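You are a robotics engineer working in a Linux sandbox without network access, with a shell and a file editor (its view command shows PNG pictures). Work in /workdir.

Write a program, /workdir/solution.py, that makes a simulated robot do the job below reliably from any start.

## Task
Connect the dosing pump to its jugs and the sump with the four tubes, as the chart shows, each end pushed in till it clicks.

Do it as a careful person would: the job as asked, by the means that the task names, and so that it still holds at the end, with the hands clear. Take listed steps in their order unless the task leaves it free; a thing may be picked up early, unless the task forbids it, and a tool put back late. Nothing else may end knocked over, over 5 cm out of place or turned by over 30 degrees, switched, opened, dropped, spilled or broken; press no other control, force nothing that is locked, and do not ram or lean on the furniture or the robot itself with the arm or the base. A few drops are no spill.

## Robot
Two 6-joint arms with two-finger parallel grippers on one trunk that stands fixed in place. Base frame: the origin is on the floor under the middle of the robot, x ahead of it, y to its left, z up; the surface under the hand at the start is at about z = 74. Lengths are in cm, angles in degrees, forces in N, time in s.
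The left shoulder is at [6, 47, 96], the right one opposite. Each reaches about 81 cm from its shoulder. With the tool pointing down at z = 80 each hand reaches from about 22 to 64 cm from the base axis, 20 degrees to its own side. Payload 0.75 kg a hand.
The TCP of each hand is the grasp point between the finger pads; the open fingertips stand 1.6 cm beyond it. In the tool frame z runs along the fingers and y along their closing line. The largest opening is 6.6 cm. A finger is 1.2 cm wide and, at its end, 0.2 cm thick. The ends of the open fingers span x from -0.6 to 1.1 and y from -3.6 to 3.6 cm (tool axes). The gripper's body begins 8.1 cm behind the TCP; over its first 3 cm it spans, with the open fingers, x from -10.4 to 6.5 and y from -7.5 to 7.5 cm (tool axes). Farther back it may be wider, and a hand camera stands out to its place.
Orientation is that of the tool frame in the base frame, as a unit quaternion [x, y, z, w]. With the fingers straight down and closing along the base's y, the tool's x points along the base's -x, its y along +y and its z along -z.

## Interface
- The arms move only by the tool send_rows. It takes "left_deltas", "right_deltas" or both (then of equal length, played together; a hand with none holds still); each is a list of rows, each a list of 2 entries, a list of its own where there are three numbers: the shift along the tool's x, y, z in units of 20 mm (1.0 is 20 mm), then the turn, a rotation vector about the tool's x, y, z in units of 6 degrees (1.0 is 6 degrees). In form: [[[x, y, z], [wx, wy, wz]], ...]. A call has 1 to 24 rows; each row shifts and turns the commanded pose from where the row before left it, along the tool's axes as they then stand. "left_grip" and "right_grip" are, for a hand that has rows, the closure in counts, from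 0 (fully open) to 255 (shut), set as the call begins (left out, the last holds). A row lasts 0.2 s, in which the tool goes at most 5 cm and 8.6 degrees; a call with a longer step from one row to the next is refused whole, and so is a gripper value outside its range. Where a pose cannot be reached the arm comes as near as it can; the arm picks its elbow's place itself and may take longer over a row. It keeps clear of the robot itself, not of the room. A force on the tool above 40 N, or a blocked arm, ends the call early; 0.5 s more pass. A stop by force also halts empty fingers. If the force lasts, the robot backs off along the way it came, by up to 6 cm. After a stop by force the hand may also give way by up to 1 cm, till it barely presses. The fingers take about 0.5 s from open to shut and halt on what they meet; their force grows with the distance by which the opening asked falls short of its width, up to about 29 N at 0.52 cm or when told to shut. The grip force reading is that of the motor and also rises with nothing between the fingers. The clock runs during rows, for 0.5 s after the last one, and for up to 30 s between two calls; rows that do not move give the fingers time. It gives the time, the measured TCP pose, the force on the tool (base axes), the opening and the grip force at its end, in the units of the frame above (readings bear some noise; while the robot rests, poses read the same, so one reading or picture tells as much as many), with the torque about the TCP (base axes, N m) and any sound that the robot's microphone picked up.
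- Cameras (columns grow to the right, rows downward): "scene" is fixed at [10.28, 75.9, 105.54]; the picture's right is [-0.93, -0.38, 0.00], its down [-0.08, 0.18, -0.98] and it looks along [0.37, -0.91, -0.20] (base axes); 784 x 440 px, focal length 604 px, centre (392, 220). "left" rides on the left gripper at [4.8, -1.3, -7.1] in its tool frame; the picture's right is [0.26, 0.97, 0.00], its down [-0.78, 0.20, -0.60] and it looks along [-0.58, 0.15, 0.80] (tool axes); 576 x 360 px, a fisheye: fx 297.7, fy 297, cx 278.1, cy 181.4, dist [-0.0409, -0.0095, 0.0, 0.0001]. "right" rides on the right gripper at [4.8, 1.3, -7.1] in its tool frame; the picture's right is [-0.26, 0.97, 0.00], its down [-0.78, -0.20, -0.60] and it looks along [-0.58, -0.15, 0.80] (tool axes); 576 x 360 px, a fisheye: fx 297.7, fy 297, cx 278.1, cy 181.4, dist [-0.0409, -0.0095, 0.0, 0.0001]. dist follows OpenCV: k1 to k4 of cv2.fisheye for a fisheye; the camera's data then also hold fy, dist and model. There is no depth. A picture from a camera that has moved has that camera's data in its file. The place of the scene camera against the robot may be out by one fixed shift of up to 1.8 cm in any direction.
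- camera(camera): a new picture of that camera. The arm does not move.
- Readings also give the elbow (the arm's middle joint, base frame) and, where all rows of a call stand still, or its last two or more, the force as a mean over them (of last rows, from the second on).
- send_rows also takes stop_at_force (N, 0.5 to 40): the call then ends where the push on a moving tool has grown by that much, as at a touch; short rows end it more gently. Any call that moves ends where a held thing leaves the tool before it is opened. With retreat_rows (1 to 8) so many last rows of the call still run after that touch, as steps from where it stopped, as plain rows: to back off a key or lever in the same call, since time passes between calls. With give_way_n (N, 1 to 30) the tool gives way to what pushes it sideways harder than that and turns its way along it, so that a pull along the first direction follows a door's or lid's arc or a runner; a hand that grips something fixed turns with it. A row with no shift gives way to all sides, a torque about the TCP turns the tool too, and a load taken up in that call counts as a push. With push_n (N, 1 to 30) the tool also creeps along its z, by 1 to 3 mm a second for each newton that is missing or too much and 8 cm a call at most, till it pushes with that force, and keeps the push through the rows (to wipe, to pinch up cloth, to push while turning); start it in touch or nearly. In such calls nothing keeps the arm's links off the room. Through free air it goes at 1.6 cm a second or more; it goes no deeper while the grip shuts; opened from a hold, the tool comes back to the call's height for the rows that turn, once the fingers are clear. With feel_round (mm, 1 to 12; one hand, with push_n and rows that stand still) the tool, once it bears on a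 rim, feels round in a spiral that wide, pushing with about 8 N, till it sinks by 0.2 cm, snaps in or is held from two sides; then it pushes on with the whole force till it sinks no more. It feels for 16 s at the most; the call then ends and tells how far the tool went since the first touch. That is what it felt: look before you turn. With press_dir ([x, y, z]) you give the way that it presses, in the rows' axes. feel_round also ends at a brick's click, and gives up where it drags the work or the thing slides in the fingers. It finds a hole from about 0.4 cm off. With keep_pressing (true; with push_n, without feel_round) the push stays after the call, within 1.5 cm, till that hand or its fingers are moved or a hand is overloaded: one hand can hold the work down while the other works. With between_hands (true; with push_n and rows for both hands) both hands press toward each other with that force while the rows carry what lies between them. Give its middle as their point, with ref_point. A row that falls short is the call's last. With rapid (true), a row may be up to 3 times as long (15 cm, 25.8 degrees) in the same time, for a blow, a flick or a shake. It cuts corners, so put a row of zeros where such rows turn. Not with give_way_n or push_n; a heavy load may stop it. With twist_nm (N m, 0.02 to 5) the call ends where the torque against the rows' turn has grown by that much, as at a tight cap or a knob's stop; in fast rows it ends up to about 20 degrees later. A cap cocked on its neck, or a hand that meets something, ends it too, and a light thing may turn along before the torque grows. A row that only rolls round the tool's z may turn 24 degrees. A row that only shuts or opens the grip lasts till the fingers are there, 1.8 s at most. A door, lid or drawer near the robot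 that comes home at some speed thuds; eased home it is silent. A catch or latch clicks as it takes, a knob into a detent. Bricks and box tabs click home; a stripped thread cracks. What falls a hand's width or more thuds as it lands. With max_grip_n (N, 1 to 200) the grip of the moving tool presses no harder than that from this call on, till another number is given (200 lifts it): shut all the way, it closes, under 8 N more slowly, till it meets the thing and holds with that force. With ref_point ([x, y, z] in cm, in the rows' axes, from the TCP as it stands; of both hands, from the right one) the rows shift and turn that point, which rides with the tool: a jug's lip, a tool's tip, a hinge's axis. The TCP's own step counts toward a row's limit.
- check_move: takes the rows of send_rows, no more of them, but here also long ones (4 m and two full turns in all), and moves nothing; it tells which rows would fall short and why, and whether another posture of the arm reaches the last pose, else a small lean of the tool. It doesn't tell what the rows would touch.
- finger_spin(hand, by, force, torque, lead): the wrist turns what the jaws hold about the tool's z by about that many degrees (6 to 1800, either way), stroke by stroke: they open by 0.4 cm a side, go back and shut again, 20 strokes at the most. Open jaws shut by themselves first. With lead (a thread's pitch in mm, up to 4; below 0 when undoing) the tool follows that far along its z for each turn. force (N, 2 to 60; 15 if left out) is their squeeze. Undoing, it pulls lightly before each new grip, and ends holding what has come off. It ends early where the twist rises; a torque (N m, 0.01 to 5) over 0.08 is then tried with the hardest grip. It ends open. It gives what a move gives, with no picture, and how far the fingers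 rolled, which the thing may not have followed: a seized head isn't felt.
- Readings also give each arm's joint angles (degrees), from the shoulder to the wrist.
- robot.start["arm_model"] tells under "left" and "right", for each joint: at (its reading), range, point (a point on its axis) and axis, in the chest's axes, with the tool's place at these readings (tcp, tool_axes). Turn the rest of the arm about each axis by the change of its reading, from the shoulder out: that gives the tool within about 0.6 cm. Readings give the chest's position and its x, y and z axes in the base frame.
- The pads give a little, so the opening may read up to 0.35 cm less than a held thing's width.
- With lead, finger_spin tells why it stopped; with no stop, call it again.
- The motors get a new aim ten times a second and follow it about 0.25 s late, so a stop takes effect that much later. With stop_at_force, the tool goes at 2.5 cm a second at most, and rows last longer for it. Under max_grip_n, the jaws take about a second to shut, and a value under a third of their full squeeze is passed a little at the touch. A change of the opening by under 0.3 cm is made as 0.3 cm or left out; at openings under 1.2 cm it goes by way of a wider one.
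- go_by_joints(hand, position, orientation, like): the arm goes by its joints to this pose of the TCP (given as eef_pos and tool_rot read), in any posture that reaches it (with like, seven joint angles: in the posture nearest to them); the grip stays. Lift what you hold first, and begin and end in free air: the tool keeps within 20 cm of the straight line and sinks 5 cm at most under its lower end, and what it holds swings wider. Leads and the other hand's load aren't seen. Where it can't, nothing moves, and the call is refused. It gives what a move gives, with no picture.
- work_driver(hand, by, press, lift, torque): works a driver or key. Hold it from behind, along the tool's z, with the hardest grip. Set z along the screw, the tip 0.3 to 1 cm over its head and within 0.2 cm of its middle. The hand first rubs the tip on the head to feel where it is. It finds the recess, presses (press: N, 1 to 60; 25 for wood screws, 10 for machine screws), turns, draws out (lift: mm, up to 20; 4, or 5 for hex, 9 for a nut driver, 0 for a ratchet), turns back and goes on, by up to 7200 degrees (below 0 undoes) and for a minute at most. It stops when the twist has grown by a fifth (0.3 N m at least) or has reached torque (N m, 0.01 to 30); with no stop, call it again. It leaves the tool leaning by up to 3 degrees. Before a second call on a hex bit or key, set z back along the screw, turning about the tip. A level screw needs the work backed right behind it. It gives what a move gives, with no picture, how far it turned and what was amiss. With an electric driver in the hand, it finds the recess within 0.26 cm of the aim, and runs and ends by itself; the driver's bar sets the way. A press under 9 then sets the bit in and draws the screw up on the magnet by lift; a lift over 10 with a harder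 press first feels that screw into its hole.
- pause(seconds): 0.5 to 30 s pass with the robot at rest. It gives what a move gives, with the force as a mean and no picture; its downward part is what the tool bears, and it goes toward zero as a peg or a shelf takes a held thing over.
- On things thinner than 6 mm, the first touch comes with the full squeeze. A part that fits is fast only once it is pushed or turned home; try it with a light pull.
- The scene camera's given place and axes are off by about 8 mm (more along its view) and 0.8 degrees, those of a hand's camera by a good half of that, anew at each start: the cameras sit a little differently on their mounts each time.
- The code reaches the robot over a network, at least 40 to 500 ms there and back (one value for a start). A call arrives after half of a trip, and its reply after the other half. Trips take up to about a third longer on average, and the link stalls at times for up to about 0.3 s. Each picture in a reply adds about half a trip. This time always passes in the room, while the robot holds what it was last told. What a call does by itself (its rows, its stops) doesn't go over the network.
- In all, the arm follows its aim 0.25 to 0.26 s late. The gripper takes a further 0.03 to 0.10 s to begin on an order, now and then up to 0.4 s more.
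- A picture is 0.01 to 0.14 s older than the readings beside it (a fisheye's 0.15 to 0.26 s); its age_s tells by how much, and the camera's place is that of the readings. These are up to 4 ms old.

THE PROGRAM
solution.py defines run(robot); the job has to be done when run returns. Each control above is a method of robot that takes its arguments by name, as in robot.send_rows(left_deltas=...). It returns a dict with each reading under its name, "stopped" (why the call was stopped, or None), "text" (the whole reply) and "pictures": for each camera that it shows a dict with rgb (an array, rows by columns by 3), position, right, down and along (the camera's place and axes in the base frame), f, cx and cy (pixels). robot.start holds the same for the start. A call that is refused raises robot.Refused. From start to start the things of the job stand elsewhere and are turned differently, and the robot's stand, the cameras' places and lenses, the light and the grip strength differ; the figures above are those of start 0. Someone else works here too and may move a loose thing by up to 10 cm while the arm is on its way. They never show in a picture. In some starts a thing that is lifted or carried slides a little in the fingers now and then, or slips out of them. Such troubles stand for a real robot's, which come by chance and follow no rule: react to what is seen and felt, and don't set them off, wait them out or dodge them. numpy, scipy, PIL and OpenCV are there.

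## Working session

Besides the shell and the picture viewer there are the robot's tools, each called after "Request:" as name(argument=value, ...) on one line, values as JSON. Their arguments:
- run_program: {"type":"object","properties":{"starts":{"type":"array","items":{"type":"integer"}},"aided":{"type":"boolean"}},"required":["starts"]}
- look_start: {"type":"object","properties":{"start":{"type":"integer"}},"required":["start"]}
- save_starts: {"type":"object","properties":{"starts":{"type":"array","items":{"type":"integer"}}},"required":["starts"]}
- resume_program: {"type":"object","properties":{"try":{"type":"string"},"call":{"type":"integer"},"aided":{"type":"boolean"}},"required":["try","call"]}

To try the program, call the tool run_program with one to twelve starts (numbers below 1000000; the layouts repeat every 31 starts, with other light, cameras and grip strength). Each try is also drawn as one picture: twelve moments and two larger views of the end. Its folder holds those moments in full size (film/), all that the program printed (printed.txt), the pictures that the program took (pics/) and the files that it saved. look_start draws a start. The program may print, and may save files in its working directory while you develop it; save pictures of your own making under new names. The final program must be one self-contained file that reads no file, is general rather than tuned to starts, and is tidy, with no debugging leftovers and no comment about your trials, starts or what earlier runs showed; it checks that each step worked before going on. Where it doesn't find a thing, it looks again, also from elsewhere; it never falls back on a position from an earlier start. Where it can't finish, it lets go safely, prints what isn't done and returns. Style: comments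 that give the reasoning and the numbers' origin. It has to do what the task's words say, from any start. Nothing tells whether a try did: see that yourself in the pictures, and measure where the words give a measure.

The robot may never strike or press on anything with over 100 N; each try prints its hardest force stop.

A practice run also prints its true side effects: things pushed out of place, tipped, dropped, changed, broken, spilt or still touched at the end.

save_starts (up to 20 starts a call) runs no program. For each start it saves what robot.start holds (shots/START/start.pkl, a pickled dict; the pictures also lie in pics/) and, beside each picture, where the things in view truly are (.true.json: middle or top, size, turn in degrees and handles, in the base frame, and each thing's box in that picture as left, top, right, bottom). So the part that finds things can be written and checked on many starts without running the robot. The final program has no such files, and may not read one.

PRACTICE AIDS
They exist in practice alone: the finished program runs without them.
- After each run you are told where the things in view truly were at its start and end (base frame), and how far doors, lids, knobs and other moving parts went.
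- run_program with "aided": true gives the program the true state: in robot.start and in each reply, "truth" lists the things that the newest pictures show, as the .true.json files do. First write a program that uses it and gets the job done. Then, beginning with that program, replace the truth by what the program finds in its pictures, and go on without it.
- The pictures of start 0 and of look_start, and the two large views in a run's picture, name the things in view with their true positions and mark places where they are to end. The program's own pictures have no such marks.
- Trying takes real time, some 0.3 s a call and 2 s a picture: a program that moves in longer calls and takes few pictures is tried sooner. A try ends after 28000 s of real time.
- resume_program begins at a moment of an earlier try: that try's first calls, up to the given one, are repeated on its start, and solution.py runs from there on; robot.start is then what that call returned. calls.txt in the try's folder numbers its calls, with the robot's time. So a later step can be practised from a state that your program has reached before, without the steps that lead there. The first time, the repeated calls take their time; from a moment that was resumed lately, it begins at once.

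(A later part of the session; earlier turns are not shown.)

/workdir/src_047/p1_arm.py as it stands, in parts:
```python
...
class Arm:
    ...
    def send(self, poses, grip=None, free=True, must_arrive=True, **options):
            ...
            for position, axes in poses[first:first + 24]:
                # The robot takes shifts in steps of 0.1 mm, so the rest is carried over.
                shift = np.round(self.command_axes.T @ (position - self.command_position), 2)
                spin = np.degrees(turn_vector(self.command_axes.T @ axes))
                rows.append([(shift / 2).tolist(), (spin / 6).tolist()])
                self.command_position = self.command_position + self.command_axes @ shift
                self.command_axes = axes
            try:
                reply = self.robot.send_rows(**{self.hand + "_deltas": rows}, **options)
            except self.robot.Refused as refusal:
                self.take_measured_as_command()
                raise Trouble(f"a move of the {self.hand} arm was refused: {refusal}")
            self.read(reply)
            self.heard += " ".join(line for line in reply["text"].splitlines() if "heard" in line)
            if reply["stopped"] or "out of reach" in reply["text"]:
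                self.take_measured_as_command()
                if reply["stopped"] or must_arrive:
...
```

```bash
cd /workdir && ls runs/047_start506/pics | tr '\n' ' ' | cut -c1-2500; echo; sed -n 90,175p runs/047_start506/calls.txt | tr '\n' ';' | sed 's/send_rows/r/g'; cat tools/m2.py
```

```text
000_left.json 000_left.png 000_right.json 000_right.png 000_scene.json 000_scene.png 003_left.json 003_left.png 006_left.json 006_left.png 008_left.json 008_left.png 011_left.json 011_left.png 013_left.json 013_left.png 018_left.json 018_left.png 020_left.json 020_left.png 023_left.json 023_left.png 025_left.json 025_left.png 029_left.json 029_left.png 032_left.json 032_left.png 036_right.json 036_right.png 038_right.json 038_right.png 040_right.json 040_right.png 043_right.json 043_right.png 046_right.json 046_right.png 050_right.json 050_right.png 052_right.json 052_right.png 055_right.json 055_right.png 057_right.json 057_right.png 061_right.json 061_right.png 064_right.json 064_right.png 068_left.json 068_left.png 071_left.json 071_left.png 080_left.json 080_left.png 093_left.json 093_left.png 095_left.json 095_left.png 099_left.json 099_left.png 119_left.json 119_left.png 121_left.json 121_left.png 125_right.json 125_right.png 127_right.json 127_right.png 136_right.json 136_right.png 143_right.json 143_right.png 145_right.json 145_right.png 148_right.json 148_right.png 192_right.json 192_right.png 194_right.json 194_right.png 197_right.json 197_right.png 199_right.json 199_right.png 207_right.json 207_right.png 217_right.json 217_right.png 219_right.json 219_right.png 221_right.json 221_right.png 224_right.json 224_right.png 226_right.json 226_right.png 228_right.json 228_right.png 230_right.json 230_right.png 233_right.json 233_right.png 235_right.json 235_right.png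 237_right.json 237_right.png 239_right.json 239_right.png 242_right.json 242_right.png 246_left.json 246_left.png 248_left.json 248_left.png 257_left.json 257_left.png 269_left.json 269_left.png 271_left.json 271_left.png 274_left.json 274_left.png 290_left.json 290_left.png 292_left.json 292_left.png 295_left.json 295_left.png 297_left.json 297_left.png 305_left.json 305_left.png 310_left.json 310_left.png 312_left.json 312_left.png 316_left.json 316_left.png 335_right.json 335_right.png 337_right.json 337_right.png 345_right.json 345_right.png 354_right.json 354_right.png 356_right.json 356_right.png 359_right.json 359_right.png 377_right.json 377_right.png 379_right.json 379_right.png 381_right.json 381_right.png 383_right.json 383_right.png 391_right.json 391_right.png 396_right.json 396_right.png 398_right.json 398_right.png 401_right.json 401_right.png 419_right.json 419_right.png 421_right.json 421_right.png 429_right.json 429_right.png 440_right.json 440_right.png 442_right.json 4

90 167.2 s r;91 168.8 s r;92 170.2 s r;93 172.2 s r;94 176.6 s r;95 176.7 s camera;96 180.5 s r;97 180.6 s camera;98 186.2 s r;99 190.6 s r;100 190.7 s camera;101 192.2 s r;102 192.3 s camera;103 193.4 s r;104 194.8 s r;105 196.0 s r;106 197.0 s r;107 197.9 s r;108 199.5 s r;109 200.7 s r;110 200.8 s camera;111 204.3 s r;112 209.7 s r;113 211.7 s r;114 213.3 s r;115 214.7 s r;116 214.8 s camera;117 216.6 s r;118 216.7 s camera;119 218.2 s r;120 219.6 s r;121 219.6 s camera;122 220.7 s r;123 221.7 s r;124 222.9 s r;125 223.9 s r;126 225.7 s r;127 227.2 s r;128 228.8 s r;129 230.4 s r;130 232.0 s r;131 233.6 s r;132 235.2 s r;133 236.5 s r;134 238.1 s r;135 239.9 s r;136 241.5 s r;137 243.7 s r;138 245.5 s r;139 246.7 s r;140 248.2 s r;141 250.2 s r;142 252.2 s r;143 254.0 s r;144 255.6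 s r;145 257.0 s r;146 258.6 s r;147 260.5 s r;148 262.1 s r;149 263.9 s r;150 265.7 s r;151 267.1 s r;152 268.7 s r;153 269.7 s r;154 270.6 s r;155 272.2 s r;156 273.8 s r;157 275.8 s r;158 277.6 s r;159 282.2 s r;160 282.3 s camera;161 286.5 s r;162 286.6 s camera;163 290.6 s r;164 290.7 s camera;165 292.2 s r;166 292.2 s camera;167 293.6 s r;168 294.9 s r;169 296.1 s r;170 297.1 s r;171 298.3 s r;172 299.9 s r;173 301.1 s r;174 301.1 s camera;175 302.2 s r;import sys,glob,cv2,numpy as np,json
run=sys.argv[1]; cols=int(sys.argv[3]); sc=float(sys.argv[4])
ims=[]
for c in sys.argv[2].split(','):
    f=sorted(glob.glob(f'/workdir/runs/{run}/pics/{int(c):03d}_*.png'))[0]
    im=cv2.imread(f); im=cv2.resize(im,(int(576*sc),int(360*sc)))
    j=json.load(open(f[:-4]+'.json'))
    cv2.putText(im,f.split('/')[-1][:-4]+' '+str(np.round(j.get('position'),0)),(5,18),0,0.5,(0,0,255),2)
    ims.append(im)
while len(ims)%cols: ims.append(ims[0]*0)
cv2.imwrite('/workdir/v/a.png',np.vstack([np.hstack(ims[i:i+cols]) for i in range(0,len(ims),cols)]))
```

View /workdir/runs/047_start506/film.png

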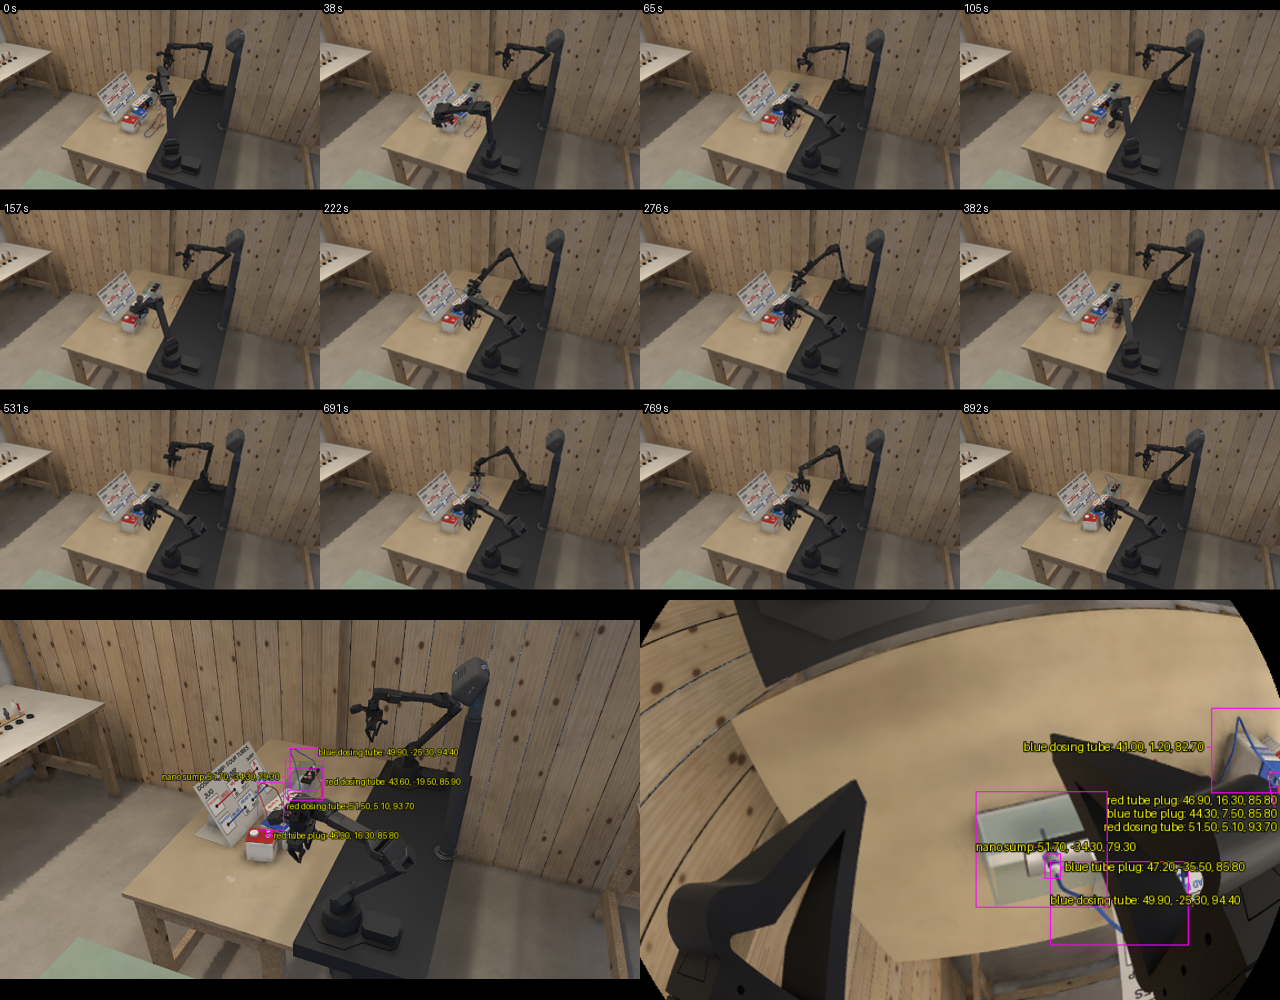

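```bash
cd /workdir/tools && python m2.py 047_start506 125,127,136,143,145,148,192,194,197,199,207,217 3 0.9; sed -n 125,240p ../runs/047_start506/calls.txt | tr '\n' ';' | sed 's/send_rows/r/g'; cat ../runs/047_start506/pics/148_right.json
```

```text
125 223.9 s r;126 225.7 s r;127 227.2 s r;128 228.8 s r;129 230.4 s r;130 232.0 s r;131 233.6 s r;132 235.2 s r;133 236.5 s r;134 238.1 s r;135 239.9 s r;136 241.5 s r;137 243.7 s r;138 245.5 s r;139 246.7 s r;140 248.2 s r;141 250.2 s r;142 252.2 s r;143 254.0 s r;144 255.6 s r;145 257.0 s r;146 258.6 s r;147 260.5 s r;148 262.1 s r;149 263.9 s r;150 265.7 s r;151 267.1 s r;152 268.7 s r;153 269.7 s r;154 270.6 s r;155 272.2 s r;156 273.8 s r;157 275.8 s r;158 277.6 s r;159 282.2 s r;160 282.3 s camera;161 286.5 s r;162 286.6 s camera;163 290.6 s r;164 290.7 s camera;165 292.2 s r;166 292.2 s camera;167 293.6 s r;168 294.9 s r;169 296.1 s r;170 297.1 s r;171 298.3 s r;172 299.9 s r;173 301.1 s r;174 301.1 s camera;175 302.2 s r;176 303.8 s r;177 304.9 s r;178 306.5 s r;179 307.9 s r;180 309.9 s r;181 311.7 s r;182 314.1 s r;183 314.1 s camera;184 316.5 s r;185 316.6 s camera;186 320.1 s r;187 320.1 s camera;188 324.7 s r;189 324.7 s camera;190 329.5 s r;191 329.5 s camera;192 334.1 s r;193 334.2 s camera;194 338.7 s r;195 338.7 s camera;196 343.3 s r;197 343.4 s camera;198 348.0 s r;199 348.0 s camera;200 352.7 s r;201 352.8 s camera;202 357.2 s r;203 357.3 s camera;204 361.9 s r;205 361.9 s camera;206 368.6 s r;207 369.3 s r;208 376.3 s r;209 376.4 s camera;210 377.9 s r;211 377.9 s camera;212 379.0 s r;213 380.4 s r;214 381.6 s r;215 382.8 s r;216 383.8 s r;217 385.3 s r;218 386.5 s r;219 386.6 s camera;220 388.8 s r;221 394.2 s r;222 395.0 s r;223 400.4 s r;224 402.2 s r;225 405.6 s r;226 408.2 s r;227 412.2 s r;228 414.2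 s r;229 415.6 s r;230 415.6 s camera;231 417.3 s r;232 417.4 s camera;233 418.9 s r;234 420.2 s r;235 420.3 s camera;236 421.4 s r;237 422.6 s r;238 423.8 s r;239 424.7 s r;240 426.5 s r;{"position": [43.37, -21.74, 85.99], "right": [-0.8922, 0.4192, 0.1686], "down": [0.1474, -0.0826, 0.9856], "along": [0.4271, 0.9041, 0.0118], "f": 297.7, "cx": 278.1, "cy": 181.4, "fy": 297.0, "dist": [-0.0409, -0.0095, 0.0, 0.0001], "model": "fisheye", "age_s": 0.188}
```

View /workdir/v/a.png

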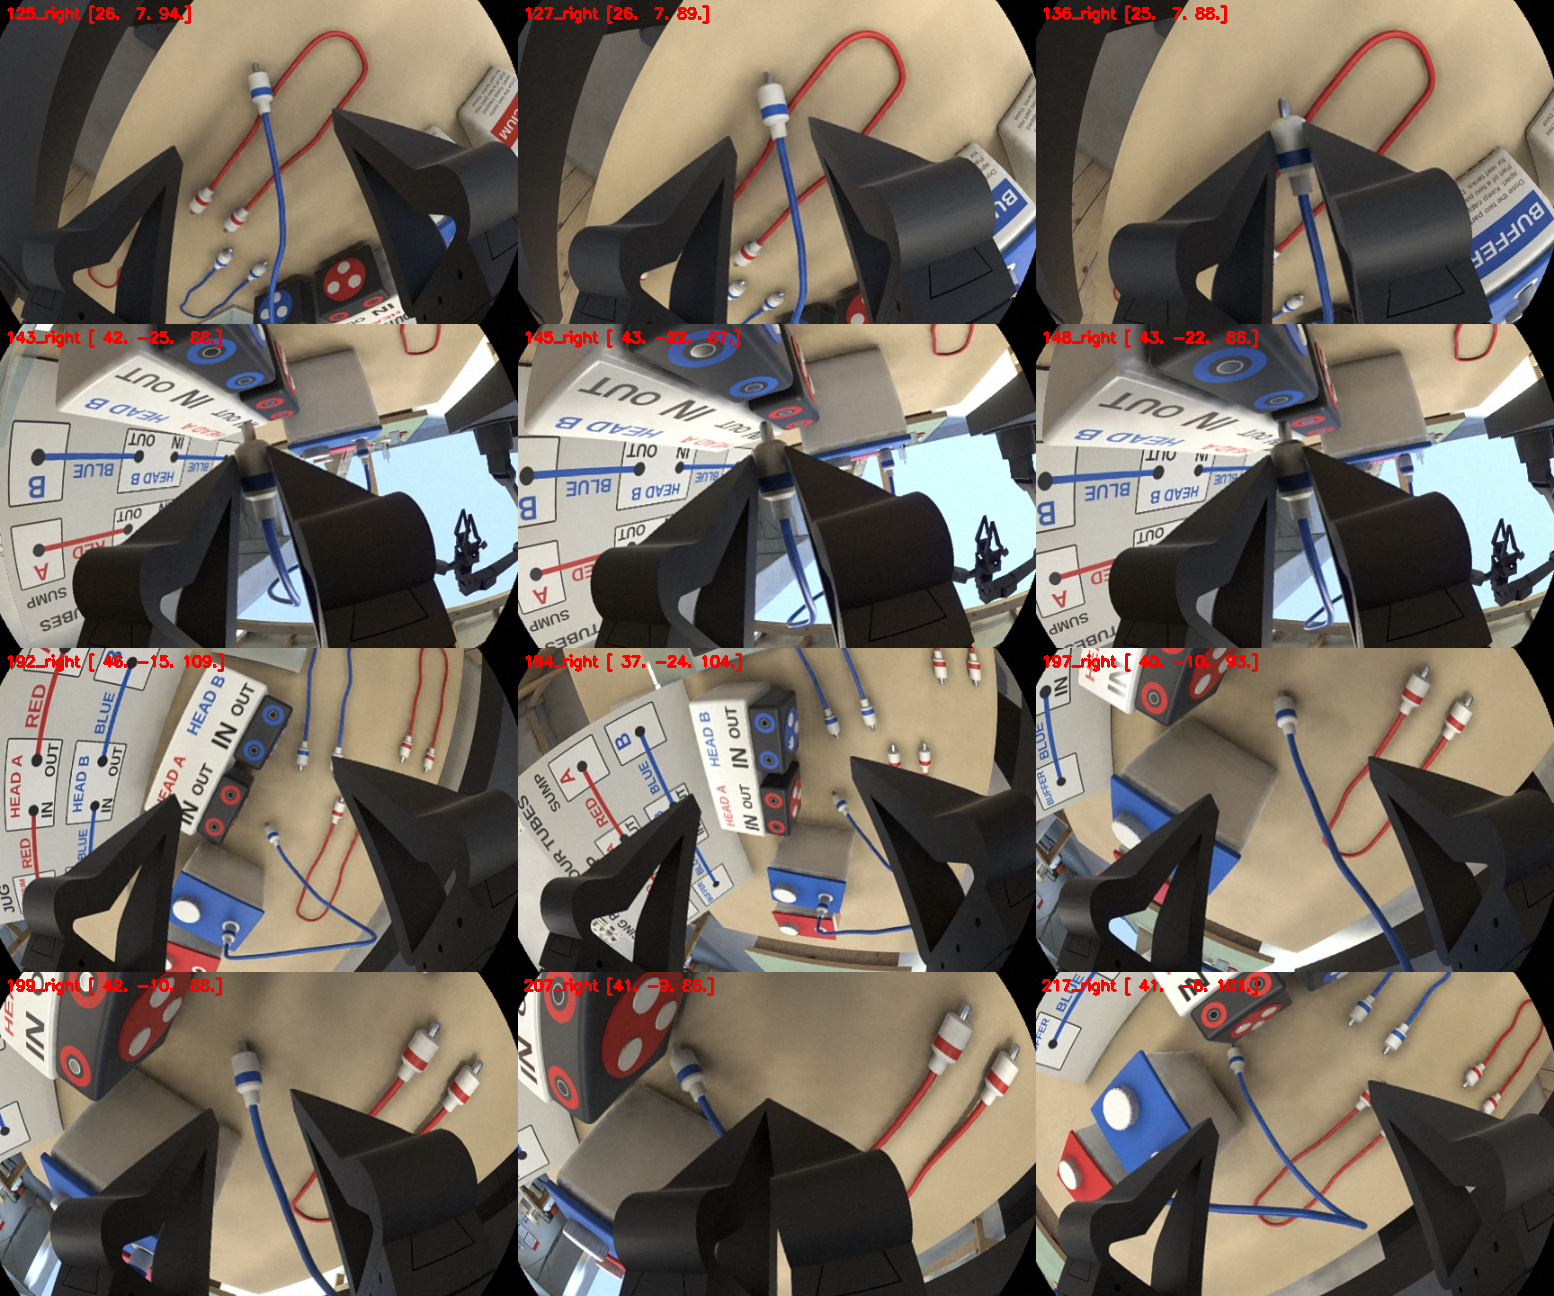

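```bash
cd /workdir && cat dev_solution.py; cp dev_solution.py solution.py
```

```text
import sys;sys.path.insert(0,'/workdir/tools');sys.path.insert(0,'/workdir/src')
import dbg,p5_job
def run(robot): dbg.harness(p5_job,robot)
```

Request:
run_program(starts=[506,537,568], aided=true)

```text
start 506: the program ran to its end; ended at 642 s after 381 calls; force stops 0; side effects: none; picture: runs/048_start506/film.png
truly, at the start (base frame, cm): red dosing tube middle [32.2, 2.6, 74.4]; red tube plug middle [30.8, -8.9, 74.8], turned 5.0 degrees; red tube plug middle [34.9, -8.7, 74.8], turned 178.0 degrees; blue dosing tube middle [32.6, 14.7, 74.4]; blue tube plug middle [26.9, 4.0, 74.8], turned 151.0 degrees; blue tube plug middle [33.7, 3.0, 74.8], turned -98.0 degrees; red dosing tube middle [26.2, -31.5, 74.4]; red tube plug middle [23.6, -20.1, 74.8], turned 3.0 degrees; red tube plug middle [28.2, -20.0, 74.8], turned 179.0 degrees; blue dosing tube middle [41.7, -25.4, 74.4]; blue tube plug middle [37.5, -14.5, 74.8], turned -172.0 degrees; blue tube plug middle [42.0, -13.7, 74.8], turned 13.0 degrees; nano sump middle [51.7, -34.3, 79.3], turned -89.0 degrees; buffer jug middle [47.3, 6.9, 79.9], turned -101.0 degrees; calcium jug middle [49.5, 19.0, 79.9], turned -90.0 degrees; twin dosing pump middle [51.9, -11.2, 78.0], turned -101.0 degrees
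truly, at the end (base frame, cm): red dosing tube middle [50.2, 6.9, 93.5]; red tube plug middle [46.5, 19.0, 85.7], turned 73.0 degrees; red tube plug middle [49.7, -3.7, 83.1], turned -154.0 degrees; blue dosing tube middle [50.2, -2.8, 92.6]; blue tube plug middle [44.3, 7.5, 85.8], turned 107.0 degrees; blue tube plug middle [47.9, -13.2, 83.1], turned -85.0 degrees; red dosing tube middle [43.9, -19.5, 84.9]; blue dosing tube middle [49.8, -25.1, 94.3]; blue tube plug middle [47.2, -35.5, 85.8], turned 87.0 degrees; nano sump middle [51.7, -34.3, 79.3], turned -89.0 degrees
calls 382 taken 8 t 1094 cpu 37

start 537: the program ran to its end; ended at 657 s after 395 calls; force stops 0; side effects: none; picture: runs/048_start537/film.png
truly, at the start (base frame, cm): red dosing tube middle [32.2, 2.6, 74.4]; red tube plug middle [30.8, -8.9, 74.8], turned 5.0 degrees; red tube plug middle [34.9, -8.7, 74.8], turned 178.0 degrees; blue dosing tube middle [32.6, 14.7, 74.4]; blue tube plug middle [26.9, 4.0, 74.8], turned 151.0 degrees; blue tube plug middle [33.7, 3.0, 74.8], turned -98.0 degrees; red dosing tube middle [26.2, -31.5, 74.4]; red tube plug middle [23.6, -20.1, 74.8], turned 3.0 degrees; red tube plug middle [28.2, -20.0, 74.8], turned 179.0 degrees; blue dosing tube middle [41.7, -25.4, 74.4]; blue tube plug middle [37.5, -14.5, 74.8], turned -172.0 degrees; blue tube plug middle [42.0, -13.7, 74.8], turned 13.0 degrees; buffer jug middle [47.3, 6.9, 79.9], turned -101.0 degrees; calcium jug middle [49.5, 19.0, 79.9], turned -90.0 degrees; nano sump middle [51.7, -34.3, 79.3], turned -89.0 degrees; twin dosing pump middle [51.9, -11.2, 78.0], turned -101.0 degrees
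truly, at the end (base frame, cm): red dosing tube middle [50.1, 6.8, 93.5]; red tube plug middle [46.5, 19.0, 85.7], turned 73.0 degrees; red tube plug middle [49.7, -3.8, 83.1], turned -157.0 degrees; blue dosing tube middle [50.3, -2.9, 92.6]; blue tube plug middle [44.4, 7.5, 85.8], turned 107.0 degrees; blue tube plug middle [47.9, -13.2, 83.1], turned -88.0 degrees; red dosing tube middle [43.5, -19.2, 87.6]; red tube plug middle [48.9, -7.9, 83.2], turned 15.0 degrees; red tube plug middle [47.2, -29.1, 85.8], turned -109.0 degrees; blue dosing tube middle [49.7, -25.0, 94.4]; blue tube plug middle [47.3, -35.5, 85.8], turned 79.0 degrees; blue tube plug middle [47.2, -17.3, 83.2], turned -20.0 degrees; nano sump middle [51.7, -34.3, 79.3], turned -89.0 degrees
calls 396 taken 8 t 1130 cpu 37

start 568: the program ran to its end; ended at 749 s after 382 calls; force stops 0; side effects: none; picture: runs/048_start568/film.png
truly, at the start (base frame, cm): red dosing tube middle [32.2, 2.6, 74.4]; red tube plug middle [30.8, -8.9, 74.8], turned 5.0 degrees; red tube plug middle [34.9, -8.7, 74.8], turned 178.0 degrees; blue dosing tube middle [32.6, 14.7, 74.4]; blue tube plug middle [26.9, 4.0, 74.8], turned 151.0 degrees; blue tube plug middle [33.7, 3.0, 74.8], turned -98.0 degrees; red dosing tube middle [26.2, -31.5, 74.4]; red tube plug middle [23.6, -20.1, 74.8], turned 3.0 degrees; red tube plug middle [28.2, -20.0, 74.8], turned 179.0 degrees; blue dosing tube middle [41.7, -25.4, 74.4]; blue tube plug middle [37.5, -14.5, 74.8], turned -172.0 degrees; blue tube plug middle [42.0, -13.7, 74.8], turned 13.0 degrees; buffer jug middle [47.3, 6.9, 79.9], turned -101.0 degrees; calcium jug middle [49.5, 19.0, 79.9], turned -90.0 degrees; twin dosing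 pump middle [51.9, -11.2, 78.0], turned -101.0 degrees; tubing chart middle [71.7, -3.8, 87.3], turned -94.0 degrees
truly, at the end (base frame, cm): red dosing tube middle [50.2, 6.9, 93.5]; red tube plug middle [46.5, 19.0, 85.7], turned 71.0 degrees; red tube plug middle [49.6, -3.7, 83.1], turned -154.0 degrees; blue dosing tube middle [50.4, -2.9, 92.4]; blue tube plug middle [44.4, 7.5, 85.7], turned 89.0 degrees; blue tube plug middle [47.8, -13.2, 83.2], turned -88.0 degrees; red dosing tube middle [50.5, -17.5, 93.6]; red tube plug middle [47.2, -29.1, 85.7], turned 119.0 degrees; red tube plug middle [48.8, -7.9, 83.1], turned -34.0 degrees; blue dosing tube middle [49.7, -25.2, 94.4]; blue tube plug middle [47.2, -35.5, 85.7], turned 87.0 degrees; blue tube plug middle [47.1, -17.4, 83.2], turned -39.0 degrees; nano sump middle [51.7, -34.3, 79.3], turned -89.0 degrees
calls 383 taken 8 t 1146 cpu 37
```

```bash
cd /workdir && cp v/solution_047.py solution.py && grep -n "" runs/048_start506/notes.txt | sed -n 28,110p | cut -c1-200
```

```text
28:87 press 13 [-0.01 0.02 -0.51] [1.50 -2.10 16.00] 
29:88 press 16 [-0.04 0.02 -0.88] [4.10 -4.00 16.70] heard: snap
30:94 new? ()
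31:96 new? (([29.91 2.09 76.49] [-0.60 0.21 -0.77] 0.78))
32:96 way pump B in (0.13 right [29.91 2.09 76.49] [-0.60 0.21 -0.77] (40 0 3.20) True 0)
33:99 pick view [-0.19 -0.16 0.07] [-0.59 0.19 -0.78] 0.85 err[-0.24 0.15 0.39]
34:101 pick view [-0.08 -0.22 -0.31] [-0.60 0.20 -0.77] 0.87 err[-0.13 0.09 0.02]
35:103 down 1.30 0 0.19
36:104 down 0.50 0 0.15
37:106 down 0 1 0.10
38:107 closed 1.35 [-0.27 0.00 0.64] [0.76 -0.00 0.65]
39:109 held [-0.26 0.05 0.73] [0.76 -0.00 0.65] (0.65 0.61 0.23 0.15 0.18 0.11 0.13) err[-0.08 0.11 -0.07]
40:112 insert pump B in right 70
41:115 hold change 0.07 0.00 0.88
42:115 ring [0.02 0.08 0.04] 1.00
43:117 hold change 0.26 0.00 0.88
44:117 ring [0.01 0.07 0.01] 1.00
45:120 hold change 0.19 0.01 1.00
46:120 ring [0.01 0.05 0.04] 1.00
47:124 at 0 0 [-0.11 -0.13 -0.01] [-0.01 -0.00 -1.00]
48:125 press 3 [-0.07 -0.14 -0.26] [-1.20 -0.30 4.40] 
49:126 press 5 [-0.06 -0.14 -0.37] [-2.60 -2.40 11.00] 
50:127 press 7 [-0.06 -0.14 -0.46] [-2.10 -3.90 13.60] 
51:128 press 10 [-0.07 -0.15 -0.52] [-1.00 -2.30 15.50] 
52:129 press 13 [-0.10 -0.14 -0.57] [-3.60 -1.80 18.00] 
53:130 press 16 [-0.23 -0.13 -1.00] [-1.70 -0.80 20.10] heard: snap
54:135 way calcium jug (0.03 left [30.80 -8.23 74.77] [-0.01 -1.00 0.01] (40 0 3.20) True -1.00)
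55:138 pick view [-0.08 -0.00 0.00] [0.05 -1.00 0.00] 1.00 err[-0.05 0.06 -0.03]
56:140 pick view [-0.10 0.05 0.08] [0.05 -1.00 -0.01] 0.96 err[-0.07 0.11 0.04]
57:142 down 1.30 0 0.16
58:143 down 0.50 0 0.17
59:145 down 0 1 0.13
60:146 closed 1.39 [-0.36 -0.00 0.70] [0.77 -0.00 0.64]
61:148 held [-0.39 -0.02 0.71] [0.77 0.00 0.63] (0.79 0.75 0.25 0.28 0.76 0.00 0.13) err[-0.08 0.12 0.05]
62:150 hang [31.00 17.27 111.00] -170.00 0 [-49.90 6.57 69.10 0.12 102.69 -140.20]
63:152 hang [31.00 17.27 111.00] -170.00 0 [-50.50 6.52 69.88 0.56 102.76 62.79]
64:153 hang [31.00 17.27 111.00] -170.00 0 [-44.87 -23.51 114.01 -14.92 44.70 95.36]
65:154 hang [35.60 17.27 111.00] -170.00 0 [-38.59 -15.46 107.60 -20.53 46.14 102.99]
66:155 hang [41.51 18.31 92.49] -170.00 0 [-30.22 4.46 123.16 -65.92 23.31 159.69]
67:155 insert calcium jug left -110
68:158 hold change 3.50 -0.00 1.00
69:158 ring [0.06 0.20 0.01] 1.00
70:160 hold change 3.53 0.00 1.00
71:160 ring [0.09 0.19 0.02] 0.96
72:163 hold change 3.59 -0.00 1.00
73:163 ring [0.07 0.19 0.01] 1.00
74:167 at 0 0 [-0.16 0.02 -0.09] [-0.01 -0.00 -1.00]
75:168 press 3 [-0.01 -0.00 -0.23] [2.70 -0.60 5.90] 
76:169 press 5 [0.01 -0.00 -0.30] [2.40 1.00 9.30] 
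77:170 press 7 [0.00 -0.02 -0.43] [0.50 -0.10 10.90] 
78:171 press 10 [0.02 0.02 -0.50] [0.50 -0.10 14.80] 
79:172 press 13 [-0.00 -0.01 -0.60] [2.90 0.30 19.30] 
80:173 press 16 [0.00 -0.01 -1.00] [2.80 -1.20 19.50] heard: snap
81:179 new? ()
82:181 new? (([31.13 15.99 75.42] [-0.63 0.56 -0.54] 0.83))
83:181 way pump A in (1.53 left [31.13 15.99 75.42] [-0.63 0.56 -0.54] (40 -10 3.20) True 0)
84:183 pick view [-0.10 -0.10 0.32] [-0.63 0.55 -0.55] 0.87 err[-0.14 0.12 0.11]
85:185 pick view [-0.14 -0.11 0.42] [-0.63 0.55 -0.56] 0.89 err[-0.18 0.12 0.21]
86:187 down 1.30 0 0.20
87:188 down 0.50 0 0.13
88:190 down 0 1 0.09
89:191 closed 1.31 [-0.40 0.00 0.73] [0.76 -0.00 0.65]
90:193 held [-0.41 -0.03 0.88] [0.77 0.00 0.64] (0.66 0.69 0.18 0.18 0.39 0.34 0.10) err[-0.11 0.15 0.10]
91:195 insert pump A in left 0
92:198 hold change 0.15 -0.00 0.96
93:198 ring [-0.08 0.08 -0.13] 0.98
94:200 hold change -0.17 -0.00 1.00
95:200 ring [-0.08 0.09 -0.12] 1.00
96:203 hold change -0.19 -0.01 0.96
97:203 ring [-0.08 0.09 -0.11] 1.00
98:207 at 0 0 [-0.08 -0.01 -0.07] [0.01 0.00 -1.00]
99:208 press 3 [-0.08 -0.02 -0.20] [-2.00 0.10 6.70] 
100:209 press 5 [-0.07 -0.02 -0.32] [-4.50 7.40 10.10] 
101:210 press 7 [-0.05 -0.01 -0.41] [-4.10 8.50 12.80] 
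102:211 press 10 [-0.03 -0.04 -0.50] [-3.10 3.90 15.70] 
103:212 press 13 [-0.01 -0.05 -0.58] [1.00 -5.70 19.60] 
104:213 press 16 [-0.10 -0.03 -1.00] [-4.60 8.60 21.00] heard: snap
105:218 way sump A (2.72 right [28.31 -20.50 74.79] [0.01 1.00 -0.01] (40 0 3.20) True -1.00)
106:221 pick view [0.13 0.07 0.02] [-0.03 1.00 0.02] 0.94 err[0.22 0.17 0.02]
107:223 pick view [0.15 0.09 0.04] [-0.02 1.00 0.03] 0.97 err[0.25 0.19 0.05]
108:225 down 1.30 0 0.36
109:226 down 0.50 0 0.14
110:227 down 0 0 0.03
```

```bash
cd /workdir && cat > solution.py <<'E'
def run(robot):
    print(robot.start["text"][:900])
    r = robot.camera(camera="right")
    for t in r.get("truth", []):
        if "blue tube plug" in str(t) or "pump" in str(t)[:60]:
            print(str(t)[:400])
E
```

```text
(no output)
```

Request:
resume_program(try="047_start506", call=125, aided=true)

```text
start 506: the program ran to its end; ended at 224 s after 1 calls; force stops 0; side effects: dose b in plug is still touched; picture: runs/049_start506/film.png
truly, at the start (base frame, cm): red dosing tube middle [32.2, 2.6, 74.4]; red tube plug middle [30.8, -8.9, 74.8], turned 5.0 degrees; red tube plug middle [34.9, -8.7, 74.8], turned 178.0 degrees; blue dosing tube middle [32.6, 14.7, 74.4]; blue tube plug middle [26.9, 4.0, 74.8], turned 151.0 degrees; blue tube plug middle [33.7, 3.0, 74.8], turned -98.0 degrees; red dosing tube middle [26.2, -31.5, 74.4]; red tube plug middle [23.6, -20.1, 74.8], turned 3.0 degrees; red tube plug middle [28.2, -20.0, 74.8], turned 179.0 degrees; blue dosing tube middle [41.7, -25.4, 74.4]; blue tube plug middle [37.5, -14.5, 74.8], turned -172.0 degrees; blue tube plug middle [42.0, -13.7, 74.8], turned 13.0 degrees; nano sump middle [51.7, -34.3, 79.3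], turned -89.0 degrees; buffer jug middle [47.3, 6.9, 79.9], turned -101.0 degrees; calcium jug middle [49.5, 19.0, 79.9], turned -90.0 degrees; twin dosing pump middle [51.9, -11.2, 78.0], turned -101.0 degrees
truly, at the end (base frame, cm): red dosing tube middle [32.2, 2.6, 74.4]; red tube plug middle [30.8, -8.9, 74.8], turned 3.0 degrees; red tube plug middle [34.9, -8.7, 74.8], turned -177.0 degrees; blue dosing tube middle [49.4, -2.7, 93.6]; blue tube plug middle [44.3, 7.5, 85.8], turned 78.0 degrees; blue tube plug middle [47.9, -13.0, 84.0], turned -75.0 degrees; red dosing tube middle [26.2, -31.5, 74.4]; red tube plug middle [23.6, -20.1, 74.8], turned 3.0 degrees; red tube plug middle [28.2, -20.0, 74.8], turned 179.0 degrees; blue dosing tube middle [41.7, -25.4, 74.4]; blue tube plug middle [37.5, -14.5, 74.8], turned -172.0 degrees; blue tube plug middle [42.0, -13.7, 74.8], turned 13.0 degrees; twin dosing pump middle [51.9, -11.2, 78.0], turned -101.0 degrees; nano sump middle [51.7, -34.3, 79.3], turned -89.0 degrees; buffer jug middle [47.3, 7.0, 79.9], turned -101.0 degrees; tubing chart middle [71.7, -3.8, 87.3], turned -94.0 degrees
clock: 223.9
left_eef_pos: [21.7, 42.24, 105.84]
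left_tool_rot: [0.022, 1.0, -0.002, 0.01]
left_wrist_force: [1.1, 0.1, 0.8]
left_moment: [-0.02, -0.04, -0.05]
left_grip_width: 6.61
left_finger_force: 0.1
left_joint angles: [17.0, -38.2, 0.0, 123.3, -0.1, 93.8, 14.4]
left_elbow: [-7.29, 51.1, 123.29]
right_eef_pos: [46.92, -13.77, 84.88]
right_tool_rot: [-0.541, 0.707, 0.26, 0.373]
right_wrist_force: [-6.9, -2.8, 2.7]
right_moment: [-0.14, -0.05, -0.08]
right_grip_width: 1.28
right_finger_force: 33.4
right_joint angles: [26.3, 30.1, 0.0, 108.1, 92.8, 35.7, -127.3]
right_elbow: [24.11, -38.0, 119.0]
right joints allow a turn about the tool's z of: [300.0, -50.0]
chest position: [0.01, 0.0, 96.01]
chest axes: [[1.0, 0.0, 0.0], [0.0, 1.0, 0.0], [0.0, 0.0, 1.0]]
{'name': 'blue tube plug', 'centre': [44.3, 7.5, 85.8], 'size': [1.5, 1.5, 4.2], 'yaw': 78.0, 'tilt': 2, 'foot_top_z': [83.7, 87.9]}
{'name': 'blue tube plug', 'centre': [47.9, -13.0, 84.0], 'size': [1.5, 1.5, 4.2], 'yaw': -75.0, 'tilt': 6, 'foot_top_z': [81.9, 86.2]}
{'name': 'blue tube plug', 'centre': [37.5, -14.5, 74.8], 'size': [1.5, 1.5, 4.2], 'yaw': -172.0, 'tilt': 90, 'foot_top_z': [74.0, 75.5]}
{'name': 'blue tube plug', 'centre': [42.0, -13.7, 74.8], 'size': [1.5, 1.5, 4.2], 'yaw': 13.0, 'tilt': 90, 'foot_top_z': [74.0, 75.5]}
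{'name': 'twin dosing pump', 'centre': [51.9, -11.2, 78.0], 'size': [19.0, 10.4, 8.0], 'yaw': -101.0, 'tilt': 0, 'foot_top_z': [74.0, 82.0]}
```

Request:
resume_program(try="047_start506", call=130, aided=true)

```text
start 506: the program ran to its end; ended at 232 s after 1 calls; force stops 0; side effects: dose b in plug is still touched; picture: runs/050_start506/film.png
truly, at the start (base frame, cm): red dosing tube middle [32.2, 2.6, 74.4]; red tube plug middle [30.8, -8.9, 74.8], turned 5.0 degrees; red tube plug middle [34.9, -8.7, 74.8], turned 178.0 degrees; blue dosing tube middle [32.6, 14.7, 74.4]; blue tube plug middle [26.9, 4.0, 74.8], turned 151.0 degrees; blue tube plug middle [33.7, 3.0, 74.8], turned -98.0 degrees; red dosing tube middle [26.2, -31.5, 74.4]; red tube plug middle [23.6, -20.1, 74.8], turned 3.0 degrees; red tube plug middle [28.2, -20.0, 74.8], turned 179.0 degrees; blue dosing tube middle [41.7, -25.4, 74.4]; blue tube plug middle [37.5, -14.5, 74.8], turned -172.0 degrees; blue tube plug middle [42.0, -13.7, 74.8], turned 13.0 degrees; nano sump middle [51.7, -34.3, 79.3], turned -89.0 degrees; buffer jug middle [47.3, 6.9, 79.9], turned -101.0 degrees; calcium jug middle [49.5, 19.0, 79.9], turned -90.0 degrees; twin dosing pump middle [51.9, -11.2, 78.0], turned -101.0 degrees
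truly, at the end (base frame, cm): red dosing tube middle [32.2, 2.6, 74.4]; red tube plug middle [30.8, -8.9, 74.8], turned 3.0 degrees; red tube plug middle [34.9, -8.7, 74.8], turned -177.0 degrees; blue dosing tube middle [49.8, -2.4, 93.2]; blue tube plug middle [44.3, 7.5, 85.8], turned 78.0 degrees; blue tube plug middle [47.8, -12.9, 83.7], turned -75.0 degrees; red dosing tube middle [26.2, -31.5, 74.4]; red tube plug middle [28.2, -20.0, 74.8], turned 179.0 degrees; blue dosing tube middle [41.7, -25.4, 74.4]; blue tube plug middle [37.5, -14.5, 74.8], turned -172.0 degrees; blue tube plug middle [42.0, -13.7, 74.8], turned 13.0 degrees; twin dosing pump middle [51.8, -11.2, 78.0], turned -101.0 degrees; nano sump middle [51.7, -34.3, 79.3], turned -89.0 degrees; buffer jug middle [47.3, 7.0, 79.9], turned -101.0 degrees; tubing chart middle [71.7, -3.8, 87.3], turned -94.0 degrees; calcium jug middle [49.5, 19.0, 79.9], turned -90.0 degrees
clock: 232.0
left_eef_pos: [21.69, 42.25, 105.83]
left_tool_rot: [0.022, 1.0, -0.002, 0.01]
left_wrist_force: [0.9, 0.3, 0.7]
left_mean force: [0.74, -0.51, 0.1]
left_moment: [0.01, 0.0, -0.03]
left_grip_width: 6.61
left_finger_force: 0.1
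left_joint angles: [17.0, -38.2, 0.0, 123.3, -0.1, 93.8, 14.4]
left_elbow: [-7.31, 51.11, 123.31]
right_eef_pos: [46.88, -13.66, 84.54]
right_tool_rot: [-0.541, 0.703, 0.269, 0.374]
right_wrist_force: [-5.3, -2.4, 17.6]
right_mean force: [-3.95, -1.65, 18.1]
right_moment: [0.15, -0.09, -0.12]
right_grip_width: 1.3
right_finger_force: 33.0
right_joint angles: [26.0, 31.0, 0.0, 107.8, 93.7, 37.1, -128.5]
right_elbow: [24.5, -38.01, 118.59]
right joints allow a turn about the tool's z of: [300.0, -40.0]
chest position: [-0.02, 0.0, 96.01]
chest axes: [[1.0, 0.0, 0.0003], [0.0, 1.0, 0.0], [-0.0003, 0.0, 1.0]]
{'name': 'blue tube plug', 'centre': [44.3, 7.5, 85.8], 'size': [1.5, 1.5, 4.2], 'yaw': 78.0, 'tilt': 2, 'foot_top_z': [83.7, 87.9]}
{'name': 'blue tube plug', 'centre': [47.8, -12.9, 83.7], 'size': [1.5, 1.5, 4.2], 'yaw': -75.0, 'tilt': 10, 'foot_top_z': [81.5, 85.9]}
{'name': 'blue tube plug', 'centre': [37.5, -14.5, 74.8], 'size': [1.5, 1.5, 4.2], 'yaw': -172.0, 'tilt': 90, 'foot_top_z': [74.0, 75.5]}
{'name': 'blue tube plug', 'centre': [42.0, -13.7, 74.8], 'size': [1.5, 1.5, 4.2], 'yaw': 13.0, 'tilt': 90, 'foot_top_z': [74.0, 75.5]}
{'name': 'twin dosing pump', 'centre': [51.8, -11.2, 78.0], 'size': [19.0, 10.4, 8.0], 'yaw': -101.0, 'tilt': 1, 'foot_top_z': [73.9, 82.2]}
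```

Request:
resume_program(try="047_start506", call=138, aided=true)

```text
start 506: the program ran to its end; ended at 246 s after 1 calls; force stops 0; side effects: none; picture: runs/051_start506/film.png
truly, at the start (base frame, cm): red dosing tube middle [32.2, 2.6, 74.4]; red tube plug middle [30.8, -8.9, 74.8], turned 5.0 degrees; red tube plug middle [34.9, -8.7, 74.8], turned 178.0 degrees; blue dosing tube middle [32.6, 14.7, 74.4]; blue tube plug middle [26.9, 4.0, 74.8], turned 151.0 degrees; blue tube plug middle [33.7, 3.0, 74.8], turned -98.0 degrees; red dosing tube middle [26.2, -31.5, 74.4]; red tube plug middle [23.6, -20.1, 74.8], turned 3.0 degrees; red tube plug middle [28.2, -20.0, 74.8], turned 179.0 degrees; blue dosing tube middle [41.7, -25.4, 74.4]; blue tube plug middle [37.5, -14.5, 74.8], turned -172.0 degrees; blue tube plug middle [42.0, -13.7, 74.8], turned 13.0 degrees; nano sump middle [51.7, -34.3, 79.3], turned -89.0 degrees; buffer jug middle [47.3, 6.9, 79.9], turned -101.0 degrees; calcium jug middle [49.5, 19.0, 79.9], turned -90.0 degrees; twin dosing pump middle [51.9, -11.2, 78.0], turned -101.0 degrees
truly, at the end (base frame, cm): red dosing tube middle [32.2, 2.6, 74.4]; red tube plug middle [30.8, -8.9, 74.8], turned 3.0 degrees; red tube plug middle [34.9, -8.7, 74.8], turned -177.0 degrees; blue dosing tube middle [48.4, -3.0, 94.0]; blue tube plug middle [44.3, 7.5, 85.8], turned 78.0 degrees; blue tube plug middle [47.6, -12.9, 83.9], turned -94.0 degrees; red dosing tube middle [26.2, -31.5, 74.4]; red tube plug middle [28.2, -20.0, 74.8], turned 179.0 degrees; blue dosing tube middle [41.7, -25.4, 74.4]; blue tube plug middle [37.5, -14.5, 74.8], turned -172.0 degrees; blue tube plug middle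 [42.0, -13.7, 74.8], turned 13.0 degrees; twin dosing pump middle [51.9, -11.2, 78.0], turned -101.0 degrees; buffer jug middle [47.3, 7.0, 79.9], turned -101.0 degrees; nano sump middle [51.7, -34.3, 79.3], turned -89.0 degrees; tubing chart middle [71.7, -3.8, 87.3], turned -94.0 degrees; calcium jug middle [49.5, 19.0, 79.9], turned -90.0 degrees
clock: 245.5
left_eef_pos: [21.69, 42.26, 105.84]
left_tool_rot: [0.022, 1.0, -0.002, 0.01]
left_wrist_force: [0.7, 0.4, 0.6]
left_mean force: [0.48, -0.45, 0.01]
left_moment: [0.01, 0.01, -0.02]
left_grip_width: 6.61
left_finger_force: 0.1
left_joint angles: [17.0, -38.2, 0.0, 123.3, -0.1, 93.8, 14.4]
left_elbow: [-7.31, 51.11, 123.21]
right_eef_pos: [47.17, -13.08, 86.6]
right_tool_rot: [-0.537, 0.705, 0.257, 0.385]
right_wrist_force: [0.1, 0.6, 2.3]
right_mean force: [1.41, 1.36, 2.78]
right_moment: [-0.11, -0.01, -0.1]
right_grip_width: 2.39
right_finger_force: 0.0
right_joint angles: [27.2, 28.3, 0.0, 107.8, 93.0, 34.7, -126.0]
right_elbow: [23.3, -38.11, 119.59]
right joints allow a turn about the tool's z of: [300.0, -50.0]
chest position: [0.01, 0.0, 96.01]
chest axes: [[1.0, 0.0, 0.0], [0.0, 1.0, 0.0], [0.0, 0.0, 1.0]]
{'name': 'blue tube plug', 'centre': [44.3, 7.5, 85.8], 'size': [1.5, 1.5, 4.2], 'yaw': 78.0, 'tilt': 2, 'foot_top_z': [83.7, 87.9]}
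{'name': 'blue tube plug', 'centre': [47.6, -12.9, 83.9], 'size': [1.5, 1.5, 4.2], 'yaw': -94.0, 'tilt': 11, 'foot_top_z': [81.6, 86.1]}
{'name': 'blue tube plug', 'centre': [37.5, -14.5, 74.8], 'size': [1.5, 1.5, 4.2], 'yaw': -172.0, 'tilt': 90, 'foot_top_z': [74.0, 75.5]}
{'name': 'blue tube plug', 'centre': [42.0, -13.7, 74.8], 'size': [1.5, 1.5, 4.2], 'yaw': 13.0, 'tilt': 90, 'foot_top_z': [74.0, 75.5]}
{'name': 'twin dosing pump', 'centre': [51.9, -11.2, 78.0], 'size': [19.0, 10.4, 8.0], 'yaw': -101.0, 'tilt': 0, 'foot_top_z': [74.0, 82.0]}
```

```bash
cd /workdir && cp v/solution_047.py solution.py && ls -d runs/049* runs/05*; ls runs/049*/pics runs/050*/pics runs/051*/pics
```

```text
runs/049_start506
runs/050_start506
runs/051_start506
runs/049_start506/pics:
155_right.json
155_right.png

runs/050_start506/pics:
162_right.json
162_right.png

runs/051_start506/pics:
173_right.json
173_right.png
```

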